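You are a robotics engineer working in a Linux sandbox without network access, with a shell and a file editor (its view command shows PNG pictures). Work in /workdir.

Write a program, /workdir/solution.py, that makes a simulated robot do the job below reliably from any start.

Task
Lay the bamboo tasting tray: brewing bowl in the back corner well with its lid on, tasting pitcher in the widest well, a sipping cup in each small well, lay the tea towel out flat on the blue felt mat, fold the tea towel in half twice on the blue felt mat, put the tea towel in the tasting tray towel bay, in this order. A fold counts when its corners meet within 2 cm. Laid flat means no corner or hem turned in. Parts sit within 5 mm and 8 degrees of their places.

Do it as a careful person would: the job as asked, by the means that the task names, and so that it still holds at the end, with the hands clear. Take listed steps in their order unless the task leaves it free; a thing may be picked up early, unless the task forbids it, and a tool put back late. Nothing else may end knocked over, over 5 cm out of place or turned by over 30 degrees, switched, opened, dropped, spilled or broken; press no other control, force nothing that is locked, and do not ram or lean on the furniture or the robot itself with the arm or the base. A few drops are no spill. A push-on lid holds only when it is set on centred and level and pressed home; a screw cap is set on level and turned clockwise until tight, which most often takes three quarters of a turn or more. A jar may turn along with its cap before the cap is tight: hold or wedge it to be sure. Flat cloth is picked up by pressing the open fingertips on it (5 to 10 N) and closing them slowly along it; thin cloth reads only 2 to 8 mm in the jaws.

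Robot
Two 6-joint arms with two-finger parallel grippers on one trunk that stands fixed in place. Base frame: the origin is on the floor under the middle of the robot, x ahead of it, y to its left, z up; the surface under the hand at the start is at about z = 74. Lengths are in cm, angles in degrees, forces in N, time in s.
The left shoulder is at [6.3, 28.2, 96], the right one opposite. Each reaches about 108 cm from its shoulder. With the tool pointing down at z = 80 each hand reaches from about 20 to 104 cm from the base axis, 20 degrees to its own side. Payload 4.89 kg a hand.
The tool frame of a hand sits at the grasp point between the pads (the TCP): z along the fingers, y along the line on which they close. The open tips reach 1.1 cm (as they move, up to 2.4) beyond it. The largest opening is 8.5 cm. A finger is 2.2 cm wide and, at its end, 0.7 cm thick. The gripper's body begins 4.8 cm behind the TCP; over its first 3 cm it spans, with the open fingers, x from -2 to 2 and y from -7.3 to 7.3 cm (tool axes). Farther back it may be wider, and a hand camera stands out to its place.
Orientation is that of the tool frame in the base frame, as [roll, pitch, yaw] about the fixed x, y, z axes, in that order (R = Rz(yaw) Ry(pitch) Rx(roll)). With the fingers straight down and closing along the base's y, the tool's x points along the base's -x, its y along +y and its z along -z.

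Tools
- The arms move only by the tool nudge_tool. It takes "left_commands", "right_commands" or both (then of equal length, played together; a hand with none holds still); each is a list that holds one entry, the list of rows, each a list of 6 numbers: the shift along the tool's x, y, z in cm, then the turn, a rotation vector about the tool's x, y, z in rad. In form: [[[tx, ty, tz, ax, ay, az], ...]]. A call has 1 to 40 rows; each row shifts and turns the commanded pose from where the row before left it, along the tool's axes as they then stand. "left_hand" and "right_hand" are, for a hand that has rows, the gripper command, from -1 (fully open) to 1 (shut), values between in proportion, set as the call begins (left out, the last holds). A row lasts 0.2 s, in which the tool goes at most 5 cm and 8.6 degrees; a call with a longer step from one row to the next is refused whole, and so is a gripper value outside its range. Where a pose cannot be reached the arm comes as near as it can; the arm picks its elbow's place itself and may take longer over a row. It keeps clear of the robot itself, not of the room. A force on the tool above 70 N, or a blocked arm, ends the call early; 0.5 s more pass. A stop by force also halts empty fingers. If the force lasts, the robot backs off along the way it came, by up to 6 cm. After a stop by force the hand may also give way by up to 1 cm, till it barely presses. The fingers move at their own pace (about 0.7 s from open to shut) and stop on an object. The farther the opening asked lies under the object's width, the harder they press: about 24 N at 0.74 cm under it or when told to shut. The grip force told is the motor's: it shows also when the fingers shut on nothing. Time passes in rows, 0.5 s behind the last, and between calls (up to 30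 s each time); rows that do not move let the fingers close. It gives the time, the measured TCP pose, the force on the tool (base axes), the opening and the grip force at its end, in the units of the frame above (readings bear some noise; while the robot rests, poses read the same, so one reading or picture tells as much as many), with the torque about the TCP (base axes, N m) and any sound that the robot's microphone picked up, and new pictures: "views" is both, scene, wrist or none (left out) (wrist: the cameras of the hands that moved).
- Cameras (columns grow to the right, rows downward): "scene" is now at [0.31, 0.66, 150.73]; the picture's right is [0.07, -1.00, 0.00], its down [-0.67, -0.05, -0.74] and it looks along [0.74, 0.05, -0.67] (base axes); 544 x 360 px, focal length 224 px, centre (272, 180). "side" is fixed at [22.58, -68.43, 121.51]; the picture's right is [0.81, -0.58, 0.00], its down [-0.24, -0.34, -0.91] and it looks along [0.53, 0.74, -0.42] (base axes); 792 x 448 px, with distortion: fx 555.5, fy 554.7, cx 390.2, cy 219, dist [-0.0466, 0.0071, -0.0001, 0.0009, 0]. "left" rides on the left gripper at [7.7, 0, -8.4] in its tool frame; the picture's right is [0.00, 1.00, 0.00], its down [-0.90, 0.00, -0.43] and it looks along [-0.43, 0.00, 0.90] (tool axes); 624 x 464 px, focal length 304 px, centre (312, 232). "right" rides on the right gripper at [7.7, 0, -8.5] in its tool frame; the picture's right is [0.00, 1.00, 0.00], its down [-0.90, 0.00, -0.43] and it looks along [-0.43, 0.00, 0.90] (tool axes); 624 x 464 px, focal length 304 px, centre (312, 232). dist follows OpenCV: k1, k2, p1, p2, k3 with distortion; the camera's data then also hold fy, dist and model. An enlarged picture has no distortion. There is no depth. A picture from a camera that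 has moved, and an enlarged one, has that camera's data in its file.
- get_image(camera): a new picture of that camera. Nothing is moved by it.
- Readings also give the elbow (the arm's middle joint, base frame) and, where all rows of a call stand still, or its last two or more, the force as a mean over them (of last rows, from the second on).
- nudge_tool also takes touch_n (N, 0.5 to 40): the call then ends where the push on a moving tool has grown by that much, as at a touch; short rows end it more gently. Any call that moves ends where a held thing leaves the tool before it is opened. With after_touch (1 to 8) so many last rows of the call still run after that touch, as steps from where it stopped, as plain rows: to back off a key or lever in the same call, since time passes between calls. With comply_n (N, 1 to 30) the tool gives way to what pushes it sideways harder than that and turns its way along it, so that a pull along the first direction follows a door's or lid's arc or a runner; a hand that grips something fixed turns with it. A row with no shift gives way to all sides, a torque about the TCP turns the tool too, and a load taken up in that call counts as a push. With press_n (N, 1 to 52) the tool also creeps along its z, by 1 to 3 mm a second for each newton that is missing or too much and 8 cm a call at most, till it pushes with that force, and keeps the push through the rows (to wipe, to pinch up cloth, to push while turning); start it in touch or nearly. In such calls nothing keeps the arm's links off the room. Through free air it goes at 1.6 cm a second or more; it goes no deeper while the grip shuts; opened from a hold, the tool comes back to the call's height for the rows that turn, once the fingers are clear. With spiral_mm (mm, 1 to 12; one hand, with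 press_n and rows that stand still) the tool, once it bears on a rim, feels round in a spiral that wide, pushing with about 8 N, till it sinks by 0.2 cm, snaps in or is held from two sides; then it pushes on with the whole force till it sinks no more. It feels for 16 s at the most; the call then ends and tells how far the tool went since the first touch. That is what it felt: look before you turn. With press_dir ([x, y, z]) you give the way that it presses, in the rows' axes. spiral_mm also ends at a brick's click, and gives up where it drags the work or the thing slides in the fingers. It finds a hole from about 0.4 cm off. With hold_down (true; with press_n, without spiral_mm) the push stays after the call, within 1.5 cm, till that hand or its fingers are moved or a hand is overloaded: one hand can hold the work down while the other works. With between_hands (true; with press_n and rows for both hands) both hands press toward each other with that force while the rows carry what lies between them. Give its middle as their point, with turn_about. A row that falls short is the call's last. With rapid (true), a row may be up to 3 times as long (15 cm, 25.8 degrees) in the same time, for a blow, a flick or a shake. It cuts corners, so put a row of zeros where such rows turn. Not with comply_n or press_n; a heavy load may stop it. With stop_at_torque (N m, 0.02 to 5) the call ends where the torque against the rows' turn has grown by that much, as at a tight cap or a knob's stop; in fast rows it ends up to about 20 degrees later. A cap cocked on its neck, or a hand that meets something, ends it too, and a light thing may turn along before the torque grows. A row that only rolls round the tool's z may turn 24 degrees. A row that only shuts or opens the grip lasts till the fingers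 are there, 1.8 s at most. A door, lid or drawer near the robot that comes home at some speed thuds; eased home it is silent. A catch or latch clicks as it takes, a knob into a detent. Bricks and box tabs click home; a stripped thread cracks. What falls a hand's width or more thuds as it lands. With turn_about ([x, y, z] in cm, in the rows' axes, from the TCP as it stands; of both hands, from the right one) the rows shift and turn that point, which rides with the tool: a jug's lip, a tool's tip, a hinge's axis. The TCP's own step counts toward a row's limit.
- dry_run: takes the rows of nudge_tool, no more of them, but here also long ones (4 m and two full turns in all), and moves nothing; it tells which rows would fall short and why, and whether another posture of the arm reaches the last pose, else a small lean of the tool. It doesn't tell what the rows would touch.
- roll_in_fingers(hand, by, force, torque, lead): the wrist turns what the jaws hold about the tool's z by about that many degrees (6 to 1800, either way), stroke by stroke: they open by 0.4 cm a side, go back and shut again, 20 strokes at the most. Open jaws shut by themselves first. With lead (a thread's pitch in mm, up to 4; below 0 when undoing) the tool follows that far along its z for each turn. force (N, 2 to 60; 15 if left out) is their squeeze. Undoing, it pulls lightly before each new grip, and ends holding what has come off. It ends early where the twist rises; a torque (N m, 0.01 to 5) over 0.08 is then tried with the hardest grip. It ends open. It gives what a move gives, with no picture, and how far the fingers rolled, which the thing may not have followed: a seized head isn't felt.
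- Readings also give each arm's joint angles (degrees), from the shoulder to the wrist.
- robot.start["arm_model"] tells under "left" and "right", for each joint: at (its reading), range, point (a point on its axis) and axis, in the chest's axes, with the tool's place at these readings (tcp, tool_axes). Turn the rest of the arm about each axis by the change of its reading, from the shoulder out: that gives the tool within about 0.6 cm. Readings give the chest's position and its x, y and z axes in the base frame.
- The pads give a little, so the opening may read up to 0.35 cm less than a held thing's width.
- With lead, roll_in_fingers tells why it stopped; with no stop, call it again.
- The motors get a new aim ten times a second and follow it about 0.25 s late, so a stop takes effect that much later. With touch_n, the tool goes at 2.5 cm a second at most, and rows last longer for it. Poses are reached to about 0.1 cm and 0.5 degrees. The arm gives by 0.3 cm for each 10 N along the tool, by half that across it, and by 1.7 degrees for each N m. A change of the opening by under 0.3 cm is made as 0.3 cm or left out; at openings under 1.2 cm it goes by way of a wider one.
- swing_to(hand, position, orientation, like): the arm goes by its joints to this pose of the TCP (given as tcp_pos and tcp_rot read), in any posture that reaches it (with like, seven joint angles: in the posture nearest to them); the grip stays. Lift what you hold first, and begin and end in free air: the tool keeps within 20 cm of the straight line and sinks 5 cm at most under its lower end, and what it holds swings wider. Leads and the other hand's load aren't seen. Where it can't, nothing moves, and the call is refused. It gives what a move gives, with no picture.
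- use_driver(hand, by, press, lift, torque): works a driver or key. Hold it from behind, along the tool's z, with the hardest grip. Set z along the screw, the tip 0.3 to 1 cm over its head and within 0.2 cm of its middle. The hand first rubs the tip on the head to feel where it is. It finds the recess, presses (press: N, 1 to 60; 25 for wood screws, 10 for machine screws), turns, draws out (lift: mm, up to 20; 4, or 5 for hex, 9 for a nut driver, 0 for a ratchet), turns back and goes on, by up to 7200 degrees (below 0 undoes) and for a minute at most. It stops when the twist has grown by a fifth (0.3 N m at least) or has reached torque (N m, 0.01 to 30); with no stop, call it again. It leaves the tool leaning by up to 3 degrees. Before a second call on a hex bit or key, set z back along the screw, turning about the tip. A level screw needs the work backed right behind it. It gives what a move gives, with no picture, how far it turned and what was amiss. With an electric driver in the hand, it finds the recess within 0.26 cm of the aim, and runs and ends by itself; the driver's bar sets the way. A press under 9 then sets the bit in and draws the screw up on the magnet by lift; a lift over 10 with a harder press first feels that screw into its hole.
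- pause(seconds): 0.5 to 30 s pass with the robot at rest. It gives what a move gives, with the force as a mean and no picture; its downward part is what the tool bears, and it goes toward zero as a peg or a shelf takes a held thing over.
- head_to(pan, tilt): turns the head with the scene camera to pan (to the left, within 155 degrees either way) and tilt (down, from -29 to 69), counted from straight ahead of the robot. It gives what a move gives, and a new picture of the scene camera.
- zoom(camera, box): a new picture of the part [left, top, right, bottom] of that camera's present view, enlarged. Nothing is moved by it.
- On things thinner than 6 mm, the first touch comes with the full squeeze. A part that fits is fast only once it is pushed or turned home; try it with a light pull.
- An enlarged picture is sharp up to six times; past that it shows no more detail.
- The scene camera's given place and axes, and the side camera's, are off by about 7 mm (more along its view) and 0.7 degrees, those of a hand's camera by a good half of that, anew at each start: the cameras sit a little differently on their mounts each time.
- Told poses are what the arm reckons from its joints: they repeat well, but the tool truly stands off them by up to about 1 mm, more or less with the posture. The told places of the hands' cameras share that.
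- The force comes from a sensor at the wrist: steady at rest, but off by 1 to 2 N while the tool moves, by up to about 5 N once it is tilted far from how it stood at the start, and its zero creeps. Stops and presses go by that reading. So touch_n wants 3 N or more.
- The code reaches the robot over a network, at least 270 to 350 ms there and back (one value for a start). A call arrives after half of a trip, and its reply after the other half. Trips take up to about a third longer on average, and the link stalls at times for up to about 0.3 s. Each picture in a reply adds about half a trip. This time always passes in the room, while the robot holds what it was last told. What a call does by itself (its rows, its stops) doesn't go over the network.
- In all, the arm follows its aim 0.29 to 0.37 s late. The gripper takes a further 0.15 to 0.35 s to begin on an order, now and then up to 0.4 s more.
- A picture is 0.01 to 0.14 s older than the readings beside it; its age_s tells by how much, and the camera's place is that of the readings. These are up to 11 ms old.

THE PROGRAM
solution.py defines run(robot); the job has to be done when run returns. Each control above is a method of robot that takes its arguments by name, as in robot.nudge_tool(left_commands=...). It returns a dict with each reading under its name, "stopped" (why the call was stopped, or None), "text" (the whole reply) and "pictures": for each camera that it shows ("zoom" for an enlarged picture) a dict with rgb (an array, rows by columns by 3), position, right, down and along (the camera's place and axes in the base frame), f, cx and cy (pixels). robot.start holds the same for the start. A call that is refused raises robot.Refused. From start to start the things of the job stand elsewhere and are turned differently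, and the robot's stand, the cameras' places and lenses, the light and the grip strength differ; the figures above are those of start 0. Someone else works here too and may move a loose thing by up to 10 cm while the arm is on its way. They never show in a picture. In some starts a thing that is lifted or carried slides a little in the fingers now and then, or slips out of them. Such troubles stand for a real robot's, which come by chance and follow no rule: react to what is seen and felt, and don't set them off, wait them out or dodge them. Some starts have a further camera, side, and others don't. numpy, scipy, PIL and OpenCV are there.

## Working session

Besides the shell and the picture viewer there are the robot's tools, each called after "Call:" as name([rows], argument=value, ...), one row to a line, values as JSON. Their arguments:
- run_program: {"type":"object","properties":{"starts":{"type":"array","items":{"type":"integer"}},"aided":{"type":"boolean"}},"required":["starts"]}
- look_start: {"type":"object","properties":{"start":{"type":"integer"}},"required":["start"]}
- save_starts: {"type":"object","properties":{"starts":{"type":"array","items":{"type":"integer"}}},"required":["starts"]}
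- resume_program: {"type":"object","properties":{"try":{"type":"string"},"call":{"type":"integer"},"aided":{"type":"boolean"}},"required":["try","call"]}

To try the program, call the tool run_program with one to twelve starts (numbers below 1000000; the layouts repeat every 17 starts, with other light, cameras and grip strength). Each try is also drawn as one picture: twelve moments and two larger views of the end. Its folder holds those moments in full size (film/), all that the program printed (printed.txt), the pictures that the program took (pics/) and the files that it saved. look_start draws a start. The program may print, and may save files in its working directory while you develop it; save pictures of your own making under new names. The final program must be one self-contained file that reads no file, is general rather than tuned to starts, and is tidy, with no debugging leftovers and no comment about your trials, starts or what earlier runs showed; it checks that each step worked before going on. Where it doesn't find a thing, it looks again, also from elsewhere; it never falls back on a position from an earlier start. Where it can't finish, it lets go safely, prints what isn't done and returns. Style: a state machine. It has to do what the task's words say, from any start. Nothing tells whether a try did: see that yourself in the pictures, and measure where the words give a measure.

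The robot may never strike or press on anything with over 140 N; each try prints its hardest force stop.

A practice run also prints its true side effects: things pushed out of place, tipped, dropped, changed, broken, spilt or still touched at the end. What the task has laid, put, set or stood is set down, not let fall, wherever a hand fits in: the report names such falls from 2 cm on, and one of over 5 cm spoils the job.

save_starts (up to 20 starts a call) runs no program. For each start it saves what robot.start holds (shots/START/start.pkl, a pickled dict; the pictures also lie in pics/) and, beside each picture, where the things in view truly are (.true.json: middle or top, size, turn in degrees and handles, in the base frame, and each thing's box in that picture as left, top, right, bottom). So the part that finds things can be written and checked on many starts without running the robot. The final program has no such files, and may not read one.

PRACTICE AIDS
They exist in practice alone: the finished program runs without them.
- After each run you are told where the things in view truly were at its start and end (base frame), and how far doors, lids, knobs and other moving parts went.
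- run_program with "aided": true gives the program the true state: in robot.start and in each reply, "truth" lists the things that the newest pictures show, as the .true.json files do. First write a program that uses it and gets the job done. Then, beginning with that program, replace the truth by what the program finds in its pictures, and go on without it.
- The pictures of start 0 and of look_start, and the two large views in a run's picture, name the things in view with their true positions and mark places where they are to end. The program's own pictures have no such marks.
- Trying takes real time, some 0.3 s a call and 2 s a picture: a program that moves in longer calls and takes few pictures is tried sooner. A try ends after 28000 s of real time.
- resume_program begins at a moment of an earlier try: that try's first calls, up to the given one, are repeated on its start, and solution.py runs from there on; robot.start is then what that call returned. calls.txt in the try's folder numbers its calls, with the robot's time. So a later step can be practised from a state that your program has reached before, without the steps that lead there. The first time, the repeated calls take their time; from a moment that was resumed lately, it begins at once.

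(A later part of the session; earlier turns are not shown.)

```bash
cd /workdir && cat src/p2*.py src/p3*.py src/p4*.py
```

```text
# ---------------------------------------------------------------- the mat and the cameras

def largest(mask):
    """The largest connected part of a mask."""
    labels, count = ndimage.label(mask)
    return labels == 1 + np.argmax(np.bincount(labels.ravel(), minlength=2)[1:]) if count else labels > 0


def mat_outline(view):
    """Pixels on the mat's edge, where it borders on the bare table."""
    mat = ndimage.binary_fill_holes(largest(ndimage.binary_opening(view.coloured(BLUE) * view.clear > 0, iterations=2)))
    if mat.sum() < 2000:
        return np.zeros((0, 2))
    light = cv2.GaussianBlur(view.rgb[..., 0], (0, 0), 0.8)
    dark, bright = ndimage.minimum_filter(light, 9), ndimage.maximum_filter(light, 9)
    rim = ndimage.binary_dilation(mat, iterations=3) & ~ndimage.binary_erosion(mat, iterations=3)
    hidden = (view.clear == 0) | (view.coloured(RED) + view.coloured(BAMBOO) > 0)
    rim &= (bright > 1.6 * dark) & ~ndimage.binary_dilation(hidden, iterations=5, border_value=1)
    level = light - (dark + bright) / 2
    points = []
    for step in np.eye(2, dtype=int):
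        following = np.roll(level, -step[::-1], (0, 1))
        rows, columns = np.nonzero(rim & (level * following < 0))
        share = level[rows, columns] / (level - following)[rows, columns]
        points.append(np.column_stack([columns, rows]) + 0.5 + share[:, None] * step)
    return np.vstack(points)


def calibrate(views, near):
    """A camera's mounting error and the mat, from the mat's outline in views with different headings."""
    outlines = [mat_outline(view)[::3] for view in views]
    guess = rough_place(views, BLUE, MAT_Z, Rect(near, 0.0, np.full(2, 60.0)), 7.0)
    if guess is None or min(map(len, outlines)) < 50:
        return None

    def misses(p):
        """The outline's distances from the rectangle, as angles of view."""
        mat = Rect(p[6:8], p[8], p[9:])
        moved = [view.shifted(p) for view in views]
        return np.concatenate([mat.outside(view.on_plane(pixels, MAT_Z)) / (view.position[2] - MAT_Z)
                               for view, pixels in zip(moved, outlines)])

    def cost(p, tolerance):
        fit = tolerance * np.tanh(misses(p) / tolerance)
        return np.r_[fit / 0.0007 * np.sqrt(8 * len(views) / len(fit)), p[:3] / 0.5, p[3:6] / 0.007]

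    p = np.r_[np.zeros(6), guess.centre, guess.yaw, guess.size]
    for tolerance in (0.03, 0.01, 0.003):
        p = least_squares(cost, p, args=(tolerance,), x_scale="jac").x
    if np.percentile(np.abs(misses(p)), 60) > 0.003:
        return None
    return p[:6], Rect(p[6:8], p[8], p[9:])


# ---------------------------------------------------------------- the tray and the tea things

@dataclass(frozen=True)
class Kind:
    """A round tea thing: its circular edges as (radius, height), and where the pads take it."""
    name: str
    count: int
    radius: float
    height: float
    edges: tuple
    grip_width: float
    bite: float
    blue: bool = False


BOWL = Kind("brewing bowl", 1, 3.2, 4.8, ((3.2, 4.8), (2.97, 4.8)), 6.35, 2.0)
LID = Kind("lid", 1, 3.25, 2.58, ((3.23, 0.72), (1.02, 2.58), (0.82, 2.58)), 2.0, 0.82)
PITCHER = Kind("tasting pitcher", 1, 2.6, 4.8, ((2.51, 4.8), (2.2, 4.8)), 5.0, 2.2)
CUP = Kind("sipping cup", 2, 2.4, 2.75, ((2.36, 2.65), (2.06, 2.7)), 4.75, 1.7, blue=True)
KINDS = (BOWL, LID, PITCHER, CUP)

TRAY_SIZE = np.array([21.6, 35.6])
TRAY_WALL = 0.6
RIM_Z, DECK_Z, WELL_Z, BAY_Z = TABLE_Z + 2.2, TABLE_Z + 1.8, TABLE_Z + 1.3, TABLE_Z + 0.6
DECK_EDGE = 3.5
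LID_SEAT = 4.2
LEAST_SCORE = 0.29
LEAST_SAMENESS = 0.4
HOVER = 10.0
# The wells in the tray's axes, in the order in which they are filled, with their radii.
WELLS = ((BOWL, (5.0, 13.5), 2.15), (PITCHER, (5.0, 6.8), 2.6), (CUP, (-5.0, 13.5), 1.85), (CUP, (-5.0, 6.8), 1.85))


@dataclass
class Thing:
    kind: Kind
    foot: np.ndarray
    score: float = 1.0

    @property
    def top(self):
        return self.foot[2] + self.kind.height

    def clearance(self, points):
        return float(np.maximum(np.linalg.norm(points[:, :2] - self.foot[:2], axis=1) - self.kind.radius,
                                points[:, 2] - self.top).min())


class Patch:
    """A horizontal grid onto which pictures are laid; its first index runs along x."""

    def __init__(self, centre, half, step):
        self.step = step
        count = 2 * np.round(np.broadcast_to(half, 2) / step).astype(int) + 1
        self.low = np.asarray(centre, float)[:2] - step * (count // 2)
        self.points = self.place(np.moveaxis(np.indices(count), 0, -1))
        self.known_edges = {}

    def place(self, index):
        return self.low + self.step * np.asarray(index, float)

    def seen(self, view, image, z):
        return view.sample(image, lifted(self.points, z))

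    def edges(self, views, z):
        """Edges at height z, summed over the views: their doubled angles as complex numbers, and the views' count."""
        if z in self.known_edges:
            return self.known_edges[z]
        field, count = 0, 0
        for view in views:
            image = cv2.GaussianBlur(self.seen(view, view.rgb, z), (0, 0), 0.06 / self.step)
            slope = (cv2.Sobel(image, -1, 0, 1) + 1j * cv2.Sobel(image, -1, 1, 0)) / (8 * self.step)
            strongest = cv2.dilate((np.abs(slope) ** 2).mean(-1), np.ones((2 * round(0.12 / self.step) + 1,) * 2))
            faint = 0.25 * (image.mean(-1) + 0.1)
            clear = cv2.erode(self.seen(view, view.clear, z), np.ones((7, 7)))
            field = field + clear * (slope ** 2).mean(-1) / (strongest + faint ** 2)
            count = count + clear
        self.known_edges[z] = field, count
        return field, count

    def ring_fit(self, edges, radius):
        """For every centre, how well the edges follow a circle of that radius, from -1 to 1."""
        offset = Patch((0, 0), radius + 2 * self.step, self.step).points @ (1, 1j)
        ring = np.maximum(1 - np.abs(np.abs(offset) - radius) / self.step, 0)
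        ring /= ring.sum()
        spokes = ring * np.exp(2j * np.angle(offset))
        field, count = edges
        fit = correlate(field.real, spokes.real) + correlate(field.imag, spokes.imag)
        return fit / np.maximum(correlate(count, ring), 0.7)

    def peak(self, field):
        """The place of a field's highest value, between the grid's points."""
        index = np.array(np.unravel_index(np.argmax(field), field.shape))
        around = np.pad(field, 1, mode="edge")[index[0]:index[0] + 3, index[1]:index[1] + 3]
        lines = np.array([around[:, 1], around[1]])
        return self.place(index + (lines[:, 2] - lines[:, 0]) / (2 * lines @ (-1, 2, -1) + 1e-6))


def correlate(field, kernel):
    return cv2.filter2D(field.astype(np.float32), -1, kernel, borderType=cv2.BORDER_CONSTANT)


def likeness(patch, views, kind, foot_z):
    """For every place of the patch, how much the pictures look like that thing standing there."""
    weights = np.sqrt([radius for radius, _ in kind.edges])
    fit = np.average([patch.ring_fit(patch.edges(views, foot_z + height), radius)
                      for radius, height in kind.edges], 0, weights)
    radius, height = kind.edges[0]
    right, count = 0, 0
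    for view in views:
        colour = view.coloured(BLUE) if kind.blue else (view.hsv[..., 1] < 0.22).astype(np.float32)
        right = right + patch.seen(view, colour * view.clear, foot_z + height)
        count = count + patch.seen(view, view.clear, foot_z + height)
    disc = (np.linalg.norm(Patch((0, 0), radius, patch.step).points, axis=-1) < radius).astype(np.float32)
    return fit * np.clip(correlate(right, disc) / (0.6 * correlate(count, disc) + 1), 0, 1)


def locate(views, kind, foot, reach):
    """The best match for a thing of this kind within reach of a place."""
    patch = Patch(foot, reach + kind.radius + 0.5, 0.06)
    field = likeness(patch, views, kind, foot[2]) * (np.abs(patch.points - foot[:2]).max(-1) <= reach)
    return Thing(kind, lifted(patch.peak(field), foot[2]), float(field.max()))


def find_things(views, area, tray, mat):
    """The tea things that stand upright in an area, on the table, the mat or the tray."""
    table = Patch(area.centre, area.size / 2, 0.12)
    deck, bay = (Patch(tray.at(0, middle), 13.0, 0.12) for middle in (10.5, -6.8))
    floors = [(table, TABLE_Z, tray.outside(table.points) > 1, KINDS),
              (deck, WELL_Z, tray.outside(deck.points) < 0, KINDS),
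              (deck, WELL_Z + LID_SEAT, tray.outside(deck.points) < 0, [LID]),
              (bay, BAY_Z, bay_of(tray).outside(bay.points) < 0, KINDS)]
    matches = []
    for patch, z, where, kinds in floors:
        for kind in kinds:
            field = likeness(patch, views, kind, z) * where
            for xy in patch.place(np.argwhere((field > 0.2) & (field == ndimage.maximum_filter(field, 25)))):
                matches.append(locate(views, kind, lifted(xy, MAT_Z if mat.outside(xy) < 0 else z), 0.5))
    things = []
    for match in sorted(matches, key=lambda thing: -thing.score):
        if (match.score > LEAST_SCORE and sum(thing.kind is match.kind for thing in things) < match.kind.count
                and all(dist(thing.foot[:2], match.foot[:2]) > 4.2 or stacked(thing, match) for thing in things)):
            things.append(match)
    return things


def spout_heading(views, pitcher):
    """The heading in which the bright rim bulges outward."""
    angles = np.arange(0.0, 360.0, 2.0)
    points = lifted(pitcher.foot[:2] + np.multiply.outer([2.25, 2.62, 2.95], direction(angles).T), pitcher.top)
    bulge = sum((view.sample(view.rgb, points).mean(-1).T @ (-0.7, 1, -0.3)) * view.sample(view.clear, points).min(0)
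                for view in views)
    return angles[np.argmax(ndimage.gaussian_filter1d(bulge, 3, mode="wrap"))]


def sameness(before, after, thing):
    """How alike a held thing looks in two pictures of the hand's camera; it falls if the thing slides."""
    rim = before.project(lifted(thing.foot[:2] + thing.kind.radius * direction(np.arange(0, 360, 15)).T, thing.top))
    inside = cv2.fillConvexPoly(np.zeros(before.clear.shape), cv2.convexHull(rim.astype(np.int32)), 1.0) * before.clear
    details = [np.tanh(cv2.Laplacian(cv2.GaussianBlur(np.log(view.rgb.mean(-1) + 0.05), (0, 0), 2.0), -1) / 0.005)
               for view in (before, after)]
    return np.corrcoef(*(detail[inside > 0] for detail in details))[0, 1]


def bay_of(tray):
    near = TRAY_WALL - TRAY_SIZE[1] / 2
    return Rect(tray.at(0, (near + DECK_EDGE) / 2), tray.yaw,
                np.array([TRAY_SIZE[0] - 2 * TRAY_WALL, DECK_EDGE - near]))


def tray_clearance(tray, points):
    beside = np.maximum(tray.outside(points), -bay_of(tray).outside(points))
    return float(np.maximum(beside, points[:, 2] - RIM_Z + 0.6).min())


def stacked(first, second):
    return {first.kind, second.kind} == {BOWL, LID} and abs(first.foot[2] - second.foot[2]) > LID_SEAT - 1


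def tray_edges():
    """Points on the tray's edges in its own axes, with the edges' normals, by height."""
    def outline(half):
        along = np.linspace(-0.95, 0.95, 24)
        return [(point * half, normal) for side in (-1, 1) for t in along
                for point, normal in ((np.array([side, t]), 0.0), (np.array([t, side]), 90.0))]

    deck = [(np.add(centre, radius * direction(angle)), angle)
            for _, centre, radius in WELLS for angle in range(0, 360, 15)]
    deck += [(np.array([x, DECK_EDGE]), 90.0) for x in np.linspace(-9, 9, 24)]
    return {RIM_Z: outline(TRAY_SIZE / 2) + outline(TRAY_SIZE / 2 - TRAY_WALL), DECK_Z: deck}


def rough_place(views, colour, z, area, narrowest):
    """The rectangle round the largest stretch of a colour in an area, leaving out narrow parts."""
    patch = Patch(area.centre, area.size / 2, 0.4)
    votes = sum(patch.seen(view, view.coloured(colour) * view.clear, z) for view in views)
    count = sum(patch.seen(view, view.clear, z) for view in views)
    brush = np.ones((round(narrowest / patch.step),) * 2)
    mask = largest(ndimage.binary_opening(ndimage.binary_closing(votes > 0.5 * count + 0.01), brush))
    return Rect.around(patch.points[mask]) if mask.sum() * patch.step ** 2 > 150 else None


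def fit_tray(views, guess, reach):
    """The tray's pose that suits the pictures' edges best near a guess, and how well it does."""
    patch = Patch(guess.centre, 21 + reach, 0.08)
    layers = [(patch.edges(views, z), np.array([point for point, _ in model]) @ (1, 1j),
               np.radians([normal for _, normal in model])) for z, model in tray_edges().items()]

    def fit(poses):
        spin = np.exp(1j * np.radians(poses[:, 2:]))
        total = seen = 0
        for (field, count), points, normals in layers:
            at = points * spin + (poses[:, :2] @ (1, 1j))[:, None]
            index = np.round((np.dstack([at.real, at.imag]) - patch.low) / patch.step).astype(int)
            index = tuple(np.clip(index, 0, len(field) - 1).transpose(2, 0, 1))
            total = total + (field[index] * np.exp(-2j * normals) / spin ** 2).real.sum(1)
            seen = seen + count[index].sum(1)
        return total / np.maximum(seen, 150)

    best = np.r_[guess.centre, guess.yaw]
    for span, steps in ((reach, round(reach / 0.14)), (0.2, 5)):
        line = np.linspace(-span, span, 2 * steps + 1)
        poses = best + np.array(list(product(line, line, 3 * line)))
        scores = np.concatenate([fit(part) for part in np.array_split(poses, 1 + len(poses) // 2000)])
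        best = poses[np.argmax(scores)]
    return Rect(best[:2], best[2], TRAY_SIZE), scores.max()


def find_tray(views, area, last_seen):
    """The tray, with the deck at the end that its second axis points to."""
    if last_seen is not None:
        tray, score = fit_tray(views, last_seen, 0.45)
        if score > 1.3 * LEAST_SCORE:
            return tray
    rough = rough_place(views, BAMBOO, RIM_Z, area, 1.2)
    if rough is None:
        return None
    yaw = rough.yaw + (90 if rough.size[0] > rough.size[1] else 0)
    tray, score = max((fit_tray(views, Rect(rough.centre, yaw + flip, TRAY_SIZE), 1.4) for flip in (0, 180)),
                      key=lambda result: result[1])
    return tray if score > LEAST_SCORE else None


# ---------------------------------------------------------------- taking and setting down tea things

@dataclass
class Grip:
    """How the tool stands to a thing's foot: its yaw, and its lean about the closing line."""
    kind: Kind
    yaw: float
    lean: float

    @property
    def opening(self):
        return min(self.kind.grip_width + 1.8, MAX_OPENING)

    def pose(self, foot):
        """The pads' lowest corner goes the thing's bite below its top; a steep lean stops short, to reach far."""
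        rotation = tool_down(self.yaw, self.lean)
        sine, cosine = np.sin(np.radians(self.lean)), np.cos(np.radians(self.lean))
        aside = 0.7 * sine
        depth = (self.kind.bite - (1.1 - abs(aside)) * abs(sine)) / cosine
        short = 0.09 * (self.kind.bite - 0.8) * max(abs(self.lean) - 30, 0) * unit(lifted(rotation[:, 2], 0.0))
        top = foot + self.kind.height * UP - short
        return top + rotation @ (-aside, 0, depth - tip_reach(self.kind.grip_width)), rotation


def raised(pose, by):
    return pose[0] + by * UP, pose[1]


class Table:
    """What is known of the things on the table, and the planning of grips among them."""

    def __init__(self, body, mat):
        self.body, self.mat = body, mat
        self.tray = None
        self.things = []

    def clearance(self, points, but):
        return min([tray_clearance(self.tray, points), points[:, 2].min() - TABLE_Z + 0.5]
                   + [thing.clearance(points) for thing in self.things if not any(thing is other for other in but)])

    def grip_cost(self, grip, foot, but):
        """Infinite where the arm cannot come down on the place; else lower the more room it has."""
        pose = grip.pose(foot)
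        arm_room = min(self.body.room({"left": raised(pose, by)}) for by in (0.0, HOVER))
        if arm_room < 0.8:
            return np.inf
        finger_room = min(self.clearance(gripper_points(*pose, opening), but)
                          for opening in (grip.opening, grip.kind.grip_width))
        if finger_room < 0.15:
            return np.inf
        return 60 * max(1.0 - finger_room, 0) + 10 * max(2.5 - arm_room, 0) + 0.02 * abs(grip.yaw + 60)

    def best_release(self, grip, goal, but, turn_by):
        """The cost and the grip for setting a held thing down, turned by the wanted angle if it can be."""
        wanted = grip.yaw + (turn_by or 0.0)
        options = [replace(grip, yaw=wrap(wanted + more)) for more in range(0, 360, 15)]
        return min(((self.grip_cost(option, goal, but)
                     + abs(wrap(option.yaw - wanted)) * (0.02 if turn_by is None else 2.0), option)
                    for option in options), key=lambda pair: pair[0])

    def plan_grip(self, thing, goal, but, turn_by):
        """The grip that suits both the thing's place and its goal best, with as little lean as may be."""
        best, least = None, np.inf
        for lean in sorted(range(-45, 46, 5), key=abs):
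            lean_cost = abs(lean) * (1.0 if thing.kind is LID else 0.4)
            if lean_cost > least:
                break
            grips = [Grip(thing.kind, yaw, lean) for yaw in range(-180, 180, 15 if lean < 45 else 5)]
            for cost, grip in sorted(((self.grip_cost(grip, thing.foot, [thing]) + lean_cost, grip)
                                      for grip in grips), key=lambda pair: pair[0])[:1 if turn_by is None else 8]:
                if cost < least:
                    cost += self.best_release(grip, goal, but, turn_by)[0]
                    best, least = (grip, cost) if cost < least else (best, least)
        return best

    def free_spot(self, thing):
        """The nearest level place for the thing that has room all round and lies within easy reach."""
        spots = Patch(self.mat.centre + (0, 20), 26.0, 1.0).points.reshape(-1, 2)
        good = ((np.abs(self.mat.outside(spots)) > 4) & (self.tray.outside(spots) > 7)
                & (spots[:, 0] > self.mat.centre[0] - 10) & (spots[:, 1] < self.mat.centre[1] + 45)
                & (np.linalg.norm(spots - self.body.arm["left"].base[:2], axis=1) < 93))
        for other in self.things:
            good &= np.linalg.norm(spots - other.foot[:2], axis=1) > 9
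        spot = min(spots[good], key=lambda spot: dist(spot, thing.foot[:2]))
        return lifted(spot, MAT_Z if self.mat.outside(spot) < 0 else TABLE_Z)

    def carry_path(self, grip, foot, release, goal, but):
        """The lowest way from foot to above goal that is clear even if the thing slides down the fingers."""
        along = lifted(goal - foot, 0.0)
        share = max(0.5, 1 - 9 / max(np.linalg.norm(along), 1))
        yaws = [np.degrees(self.body.arm["left"].blendable(*end)[3]) for end in (grip.pose(foot), release.pose(goal))]
        between = replace(grip, yaw=np.interp(share, (0, 1), yaws))
        outline = lifted(grip.kind.radius * direction(np.arange(0, 360, 30)).T, 0.9 - grip.kind.bite)
        offset = grip.pose(np.zeros(3))
        lowest = max(RIM_Z + 0.2 + grip.kind.bite, foot[2] + 1.5)
        for low, detour in product(lowest + np.arange(10), (0, -7, 7, -14, 14)):
            via, high = foot + share * along + detour * np.cross(UP, unit(along)), max(low, goal[2] + 1.5)
            path = [grip.pose(lifted(foot, low)), *(between.pose(lifted(via, z)) for z in sorted({low, high})),
                    release.pose(lifted(goal, high))]
            poses = [step["left"] for step in self.body.steps({"left": path[1:]}, 1.5, {"left": path[0]})]
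            points = np.vstack([np.vstack([gripper_points(position, rotation, grip.kind.grip_width),
                                           position - rotation @ offset[1].T @ offset[0] + outline])
                                for position, rotation in poses])
            at_ends = [self.clearance(np.vstack([gripper_points(*pose, grip.kind.grip_width), place + outline]), but)
                       for pose, place in ((path[0], lifted(foot, low)), (path[-1], lifted(goal, high)))]
            if (self.clearance(points, but) > max(min(1.2, min(at_ends) - 0.1), 0.1)
                    and self.body.is_free({"left": path[1:]}, {"left": path[0]})):
                return path
        raise Trouble(f"no way to carry the {grip.kind.name}")
```

```bash
cd /workdir && cat src/p5*.py src/p6*.py
```

```text
# ---------------------------------------------------------------- seeing the towel

TOWEL_SIZE = np.array([27.4, 29.6])
CLOTH_Z = MAT_Z + 0.15


@dataclass
class Corner:
    """A tip of the towel's outline, the two ways along the outline, and how likely it is a free corner."""
    point: np.ndarray
    onward: np.ndarray
    back: np.ndarray
    bluntness: float
    score: float
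    index: int


def outward(onward):
    """The normal that points out of an anticlockwise outline."""
    return np.array([onward[1], -onward[0]])


def red_blot(patch, views, z, near):
    """The towel-coloured stretch of the patch that lies nearest to a place, and where each view is clear."""
    clear = np.array([patch.seen(view, view.clear, z) > 0.99 for view in views])
    red = np.array([patch.seen(view, view.coloured(RED), z) > 0.5 for view in views])
    mask = ndimage.binary_closing((red | ~clear).all(0) & clear.any(0), iterations=2)
    labels, count = ndimage.label(ndimage.binary_opening(ndimage.binary_fill_holes(mask), iterations=2))
    blots = [blot for blot in (labels == k + 1 for k in range(count)) if blot.sum() * patch.step ** 2 > 80]
    if not blots:
        raise Lost("the towel is not to be seen")
    return min(blots, key=lambda blot: dist(patch.points[blot].mean(0), near)), clear


class Towel:
    """The towel's anticlockwise outline, from pictures taken from above."""
    STEP = 0.25

    def __init__(self, views, near, z=CLOTH_Z):
        self.patch = patch = Patch(near, 36.0, 0.12)
        self.mask, clear = red_blot(patch, views, z, near)
        self.area = self.mask.sum() * patch.step ** 2
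        self.centre = patch.points[self.mask].mean(0)
        unseen = ~ndimage.binary_erosion(clear.any(0))
        self.whole = (ndimage.binary_dilation(self.mask, iterations=4) & unseen).sum() < 30
        inner = ndimage.binary_erosion(self.mask, iterations=3)
        self.shades = [np.where(seen & inner, np.log(patch.seen(view, view.rgb, z).mean(-1) + 0.02), np.nan)
                       for view, seen in zip(views, clear)]
        contours, _ = cv2.findContours(self.mask.T.astype(np.uint8), cv2.RETR_EXTERNAL, cv2.CHAIN_APPROX_NONE)
        loop = ndimage.gaussian_filter1d(patch.place(max(contours, key=len)[:, 0]), 1.5, axis=0, mode="wrap")
        if cv2.contourArea(loop.astype(np.float32), oriented=True) < 0:
            loop = loop[::-1]
        way = np.r_[0, np.cumsum(np.linalg.norm(np.roll(loop, -1, 0) - loop, axis=1))]
        self.outline = np.column_stack([np.interp(np.arange(0, way[-1], self.STEP), way[:-1], part, period=way[-1])
                                        for part in loop.T])
        self.box = Rect.around(self.outline)

    def rim(self, point, normal):
        """The point, moved along the normal onto the outline close to it; None if there is none."""
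        offsets = self.outline - point
        beyond = offsets @ normal
        close = (np.abs(offsets @ outward(normal)) < 1.1) & (np.abs(beyond) < 3.5)
        return point + np.percentile(beyond[close], 80) * normal if close.any() else None

    @cached_property
    def corners(self):
        """The outline's tips."""
        points = self.outline @ (1, 1j)
        bend = np.angle((np.roll(points, -8) - points) / (points - np.roll(points, 8)), deg=True)
        tips = np.nonzero((bend > 30) & (bend == ndimage.maximum_filter1d(bend, 17, mode="wrap")))[0]
        return [self.corner(tip) for tip in tips]

    def corner(self, index):
        """Judge a tip: a free corner is square, sharp, straight and evenly lit."""
        points = np.roll(self.outline @ (1, 1j), -index)
        arms, middles, wobble = [], [], 0.0
        for arm in (points[3:20], points[-3:-20:-1]):
            along = np.polyfit(np.arange(len(arm)), arm, 1)[0]
            arms.append(along / abs(along))
            middles.append(arm.mean())
            wobble += ((arm - arm.mean()) / arms[-1]).imag.std()
        angle = np.angle(arms[1] / arms[0], deg=True) % 360
        meet = middles[0] + arms[0] * ((middles[1] - middles[0]) / arms[1]).imag / (arms[0] / arms[1]).imag
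        blunt = abs(meet - points[0])
        point, onward, back = (np.array([v.real, v.imag]) for v in (meet if blunt < 0.6 else points[0], *arms))
        close = np.linalg.norm(self.patch.points - point, axis=-1) < 5
        shades = [shade[close & np.isfinite(shade)] for shade in self.shades]
        uneven = max([np.ptp(np.percentile(shade, (2, 98))) for shade in shades if len(shade) > 20], default=1.0)
        score = np.exp(-((angle - 90) / 25) ** 2 - (wobble / 0.3) ** 2 - (blunt / 1.2) ** 2 - (uneven / 0.5) ** 2)
        return Corner(point, onward, back, blunt, score, index)

    def hems(self):
        """Pairs of tips in anticlockwise order, each with the likelihood that they are the ends of one hem."""
        pairs = []
        for first, second in permutations(self.corners, 2):
            span = dist(first.point, second.point)
            way = (second.index - first.index) % len(self.outline) * self.STEP
            if 11 < span < TOWEL_SIZE[1] + 1.5 and way < len(self.outline) * self.STEP / 2:
                shape = (max(TOWEL_SIZE[0] - span, 0) / 9) ** 2 + ((way - span) / 6) ** 2
                pairs.append(((first.score + 0.08) * (second.score + 0.08) * np.exp(-shape), first, second))
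        return sorted(pairs, key=lambda pair: -pair[0])

    @cached_property
    def quad(self):
        """The outline's points that lie farthest into the corners of its box, anticlockwise from the far right."""
        return np.array([self.outline[np.argmax(self.box.local(self.outline) @ signs)]
                         for signs in ((1, -1), (1, 1), (-1, 1), (-1, -1))])

    def is_flat(self):
        """Whether it shows its whole area and four sharp corners."""
        ends = [min(self.corners, key=lambda corner: dist(corner.point, point)) for point in self.quad]
        return self.area > 0.95 * TOWEL_SIZE.prod() and max(corner.bluntness for corner in ends) < 1.2

    def is_folded(self, size):
        """Whether it fills a rectangle of that size: layers that are out of line make it larger and ragged."""
        excess = self.box.size - size
        return excess.max() < 1.3 and excess.min() > -3.5 and self.area > 0.87 * self.box.size.prod()

    def near_corners(self):
        """The two corners of the end that points to the robot."""
        end = self.outline[self.outline[:, 0] < self.outline[:, 0].min() + 6]
        return {hand: end[np.argmax(SIDE[hand] * end[:, 1] - end[:, 0])] for hand in HANDS}

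    def flank(self, hand, x):
        """Where the line of the towel's left or right side crosses that x."""
        start = max(self.outline[:, 0].min() + 2, x + 3)
        slices = [self.outline[np.argsort(np.abs(self.outline[:, 0] - at))[:6]] for at in start + np.arange(7)]
        points = np.array([part[np.argmax(SIDE[hand] * part[:, 1])] for part in slices])
        return np.polyval(np.polyfit(*points.T, 1), x)

    def extent(self, y):
        """The least and the greatest x of the outline at that y."""
        xs = self.outline[np.abs(self.outline[:, 1] - y) < max(1.1, np.abs(self.outline[:, 1] - y).min() + 0.1), 0]
        return xs.min(), xs.max()

    def has_moved(self, view, point):
        """Whether a newer picture shows the outline near a point elsewhere."""
        patch = self.patch
        band = ndimage.binary_dilation(self.mask, iterations=20) & ~ndimage.binary_erosion(self.mask, iterations=4)
        where = ~band & (np.linalg.norm(patch.points - point, axis=-1) < 7) & (patch.seen(view, view.clear, CLOTH_Z) > 0.99)
        red = patch.seen(view, view.coloured(RED), CLOTH_Z) > 0.5
        return any(part.sum() > 300 and (red != self.mask)[part].mean() > 0.3
                   for part in (where & self.mask, where & ~self.mask))


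# ---------------------------------------------------------------- handling the towel

PINCH_FORCE = 7.0
HEM_OPENING, HEM_INSET, HEM_MARGIN = 3.6, 0.8, 1.6
HANG_HEIGHT, LAY_HEIGHT = 31.0, 1.4
# Turning the towel over leaves its creases standing up, so a hem is rather taken the other way round.
FLIP_WORTH = 0.25


def by_tips(tips, rotation, opening=0.0):
    """The tool's pose that puts the fingertips at a point."""
    return tips - tip_reach(opening) * rotation[:, 2], rotation


def as_paths(stations):
    """A list of poses for each hand, from a list of stations that each give all hands' poses."""
    return {hand: [station[hand] for station in stations] for hand in stations[0]}


def all_raised(poses, by):
    return {hand: raised(pose, by) for hand, pose in poses.items()}


@dataclass
class Pinch:
    """Where a hand takes the cloth: the middle between the open fingertips, and the tool's pose."""
    point: np.ndarray
    pose: tuple
    opening: float


class Cloth:
    """Looking at the towel, pinching it, carrying it and spreading it."""

    def __init__(self, body, mat):
        self.body, self.mat = body, mat

    def tips(self, hand):
        position, rotation = self.body.pose(hand)
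        return position + tip_reach(self.body.opening(hand)) * rotation[:, 2]

    def reaching(self, hand, tips, rotation):
        """The pose with shut fingertips at a point, leaning away from the arm's base as far as it has to."""
        arm = self.body.arm[hand]
        axis = np.cross(lifted(tips - arm.base, 0.0), UP)
        poses = (by_tips(tips, turn(axis, lean) @ rotation) for lean in range(0, 50, 2))
        return next((pose for pose in poses if arm.solve(*pose)["spare"] > 1.2), by_tips(tips, rotation))

    def abreast(self, middle, z, span, turns, line=90.0, lean=0.0, splays=None):
        """Both hands at a height over the mat, on a line of that heading from the right hand to the left one.

        They close across the line, lean about it, and splay apart along it to leave room for the wrists.
        """
        along, splays = direction(line), splays or dict.fromkeys(HANDS, 2 * max(14.5 - span, 0.0))
        return {hand: self.reaching(hand, lifted(middle + SIDE[hand] * span / 2 * along, MAT_Z + z),
                                    turn(lifted(along, 0.0), lean) @ tool_down(line + turns[hand], splays[hand]))
                for hand in HANDS}

    def look(self, near, z=CLOTH_Z):
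        """The towel as both hands see it from either side of a place."""
        x, y = min(near[0], self.mat.centre[0]) - 2, near[1]
        self.body.travel_both({hand: self.reaching(hand, np.array([x, y + 11 * SIDE[hand], TABLE_Z + 27]),
                                                   tool_down(-90 * SIDE[hand])) for hand in HANDS},
                              opening=MAX_OPENING, settle=1)
        return Towel([self.body.look(hand) for hand in HANDS], near, z)

    # ---- pinching

    def pinch(self, hand, point, yaw, opening):
        """Open fingertips on the cloth, closing across the heading yaw, as upright as may be; None if out of reach."""
        arm, z = self.body.arm[hand], MAT_Z if self.mat.outside(point) < 1 else TABLE_Z
        for lean in sorted(range(-36, 37, 2), key=abs):
            rotation = tool_down(yaw, lean)
            pose = by_tips(lifted(point, z + 1.1 * abs(rotation[2, 0])), rotation, opening)
            if all(arm.reaches(*raised(pose, by)) for by in (-0.5, 5.0)) and arm.solve(*pose)["spare"] > 0.7:
                return Pinch(point, pose, opening)
        return None

    def pinch_on_rim(self, hand, towel, point, normal, yaw, opening, inset):
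        rim = towel.rim(point, normal)
        return None if rim is None else self.pinch(hand, rim - inset * normal, yaw, opening)

    def take(self, towel, pinches):
        """See that the cloth still lies there, press the open fingertips on it and close them along it."""
        body, hands = self.body, list(pinches)
        if None in pinches.values():
            raise Trouble("the towel is out of reach")
        body.travel_both({hand: raised(pinch.pose, 5.0) for hand, pinch in pinches.items()},
                         opening=pinches[hands[0]].opening)
        if any(towel.has_moved(body.look(hand), pinch.point) for hand, pinch in pinches.items()):
            raise Trouble("the towel is no longer where it was")
        body.move({hand: [raised(pinch.pose, 0.5)] for hand, pinch in pinches.items()}, step=0.5, touch_n=4)
        for _ in range(3):
            body.hold(hands, rows=4, press_n=PINCH_FORCE)
            if all(body.force(hand)[2] > PINCH_FORCE / 2 for hand in hands):
                break
        body.hold(hands, rows=2, opening=0.0, press_n=PINCH_FORCE)
        body.shift(hands, 0.6 * UP, step=0.4)
        for hand in hands:
            if self.holds(hand) and body.squeeze(hand) < 12:
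                body.hold([hand], opening=body.opening(hand) + 0.35)
                body.hold([hand], rows=2, opening=0.0)
        if not all(self.holds(hand) for hand in hands):
            raise Trouble("the fingers did not catch the towel")

    def holds(self, hand):
        return 0.05 < self.body.opening(hand) < 2.5 and self.body.squeeze(hand) > 1.5

    def carry(self, stations, step=2.2, settle=1):
        self.body.go(as_paths(stations), step=step, settle=settle)
        if not all(self.holds(hand) for hand in stations[0]):
            raise Trouble("the towel has left the fingers")

    def release(self, hands, opening):
        """Open the fingers and draw them off the cloth: backward where they lie flat, else along themselves."""
        body, paths = self.body, {}
        body.hold(hands, rows=2, opening=opening)
        for hand in hands:
            position, rotation = body.pose(hand)
            back = -rotation[:, 2]
            ways = [(3, 0), (3, 5)]
            if back[2] < 0.7:
                back, ways = np.array([-1.0, 0.0, 0.0]), [(3.8, 0.4), (5, 3), (5, 9)]
            paths[hand] = [(position + far * back + high * UP, rotation) for far, high in ways]
        body.move(paths, step=1.2)

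    def put_down(self):
        """Lay a hanging towel on the mat, however it is held, and let go of it."""
        body = self.body
        holding = [hand for hand in HANDS if self.holds(hand)]
        height = max([self.tips(hand)[2] - MAT_Z for hand in holding], default=0.0)
        if height > 5:
            between = (self.tips("left") - self.tips("right"))[:2]
            line = heading(between)
            turns = {hand: 180 * (body.rotation(hand)[:2, 0] @ between > 0) for hand in HANDS}
            paths = as_paths([self.abreast(self.mat.centre + (x, 0), z, np.linalg.norm(between), turns, line)
                              for x, z in ((height / 4, height), (-height / 4, 2.0))])
            if len(holding) == 1 and np.linalg.norm(between) > 32 or not body.is_free(paths):
                paths = {hand: [by_tips(lifted(self.mat.centre + (x, 0), MAT_Z + z), body.rotation(hand))
                                for x, z in ((0, height), (-height / 4, 3.0))] for hand in holding[:1]}
            body.move(paths, step=2.2)
        if holding:
            self.release(HANDS if height < 5 else holding, 4.0)

    # ---- spreading

    def lift_stations(self, pinches, turns):
        left, right = (pinches[hand].point for hand in HANDS)
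        middle, span, line = (left + right) / 2, dist(left, right) - 0.5, heading(left - right)
        return [self.abreast(middle + share * (self.mat.centre - middle), 6 + (HANG_HEIGHT - 6) * share, span, turns,
                             line + share * wrap(90 - line)) for share in np.linspace(0, 1, 5)]

    def lay_stations(self, span, turns):
        """The hanging towel touches down beyond the mat's middle and is drawn out towards the robot."""
        return [self.abreast(self.mat.centre + (x, 0), z, span, turns)
                for x, z in ((22, 29), (17, 23), (-10.5, 5), (-14.2, LAY_HEIGHT))]

    def plan_spread(self, towel):
        """The best hem to lift the towel by, as each hand's pinch and its turn against the hem; None if none does."""
        most, best = 0.0, None
        for merit, first, second in towel.hems():
            ends = [(first.point + HEM_MARGIN * first.onward, outward(first.onward), heading(first.onward)),
                    (second.point + HEM_MARGIN * second.back, -outward(second.back), heading(second.back))]
            for flipped, halves in product((False, True), product((0, 180), repeat=2)):
                worth = merit * (FLIP_WORTH if flipped else 1.0) * 0.97 ** (sum(halves) / 180)
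                if worth <= most:
                    continue
                pinches = {hand: self.pinch_on_rim(hand, towel, point, normal, yaw + half, HEM_OPENING, HEM_INSET)
                           for hand, (point, normal, yaw), half in zip(HANDS, ends[::-1] if flipped else ends, halves)}
                if None in pinches.values():
                    continue
                turns = {"left": 180 + halves[0], "right": halves[1]}
                poses = {hand: pinch.pose for hand, pinch in pinches.items()}
                stations = [poses, *self.lift_stations(pinches, turns), *self.lay_stations(26.0, turns)]
                if self.body.is_free(as_paths(stations), start=all_raised(poses, 5)):
                    most, best = worth, (pinches, turns)
        return best

    def pull(self):
        """How hard the towel draws the hands together."""
        self.body.hold(HANDS, rows=3)
        return (self.body.force("right") - self.body.force("left"))[1] / 2

    def stretch(self, turns):
        """Part the hands till the hem between them is just taut; gives their distance."""
        span, slack = dist(self.tips("left"), self.tips("right")), self.pull()
        while span < 31:
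            span += 1.0
            self.carry([self.abreast(self.mat.centre, HANG_HEIGHT, span, turns)], step=0.4, settle=0)
            pull = self.pull() - slack
            if pull > 0.9:
                return span - pull / 2.2
        return span

    def spread(self, towel, pinches, turns):
        """Lift the towel by two corners, let it hang and draw it out over the mat."""
        self.take(towel, pinches)
        self.carry(self.lift_stations(pinches, turns), step=2.5)
        self.carry(self.lay_stations(self.stretch(turns), turns))
        self.release(HANDS, 5.5)
```

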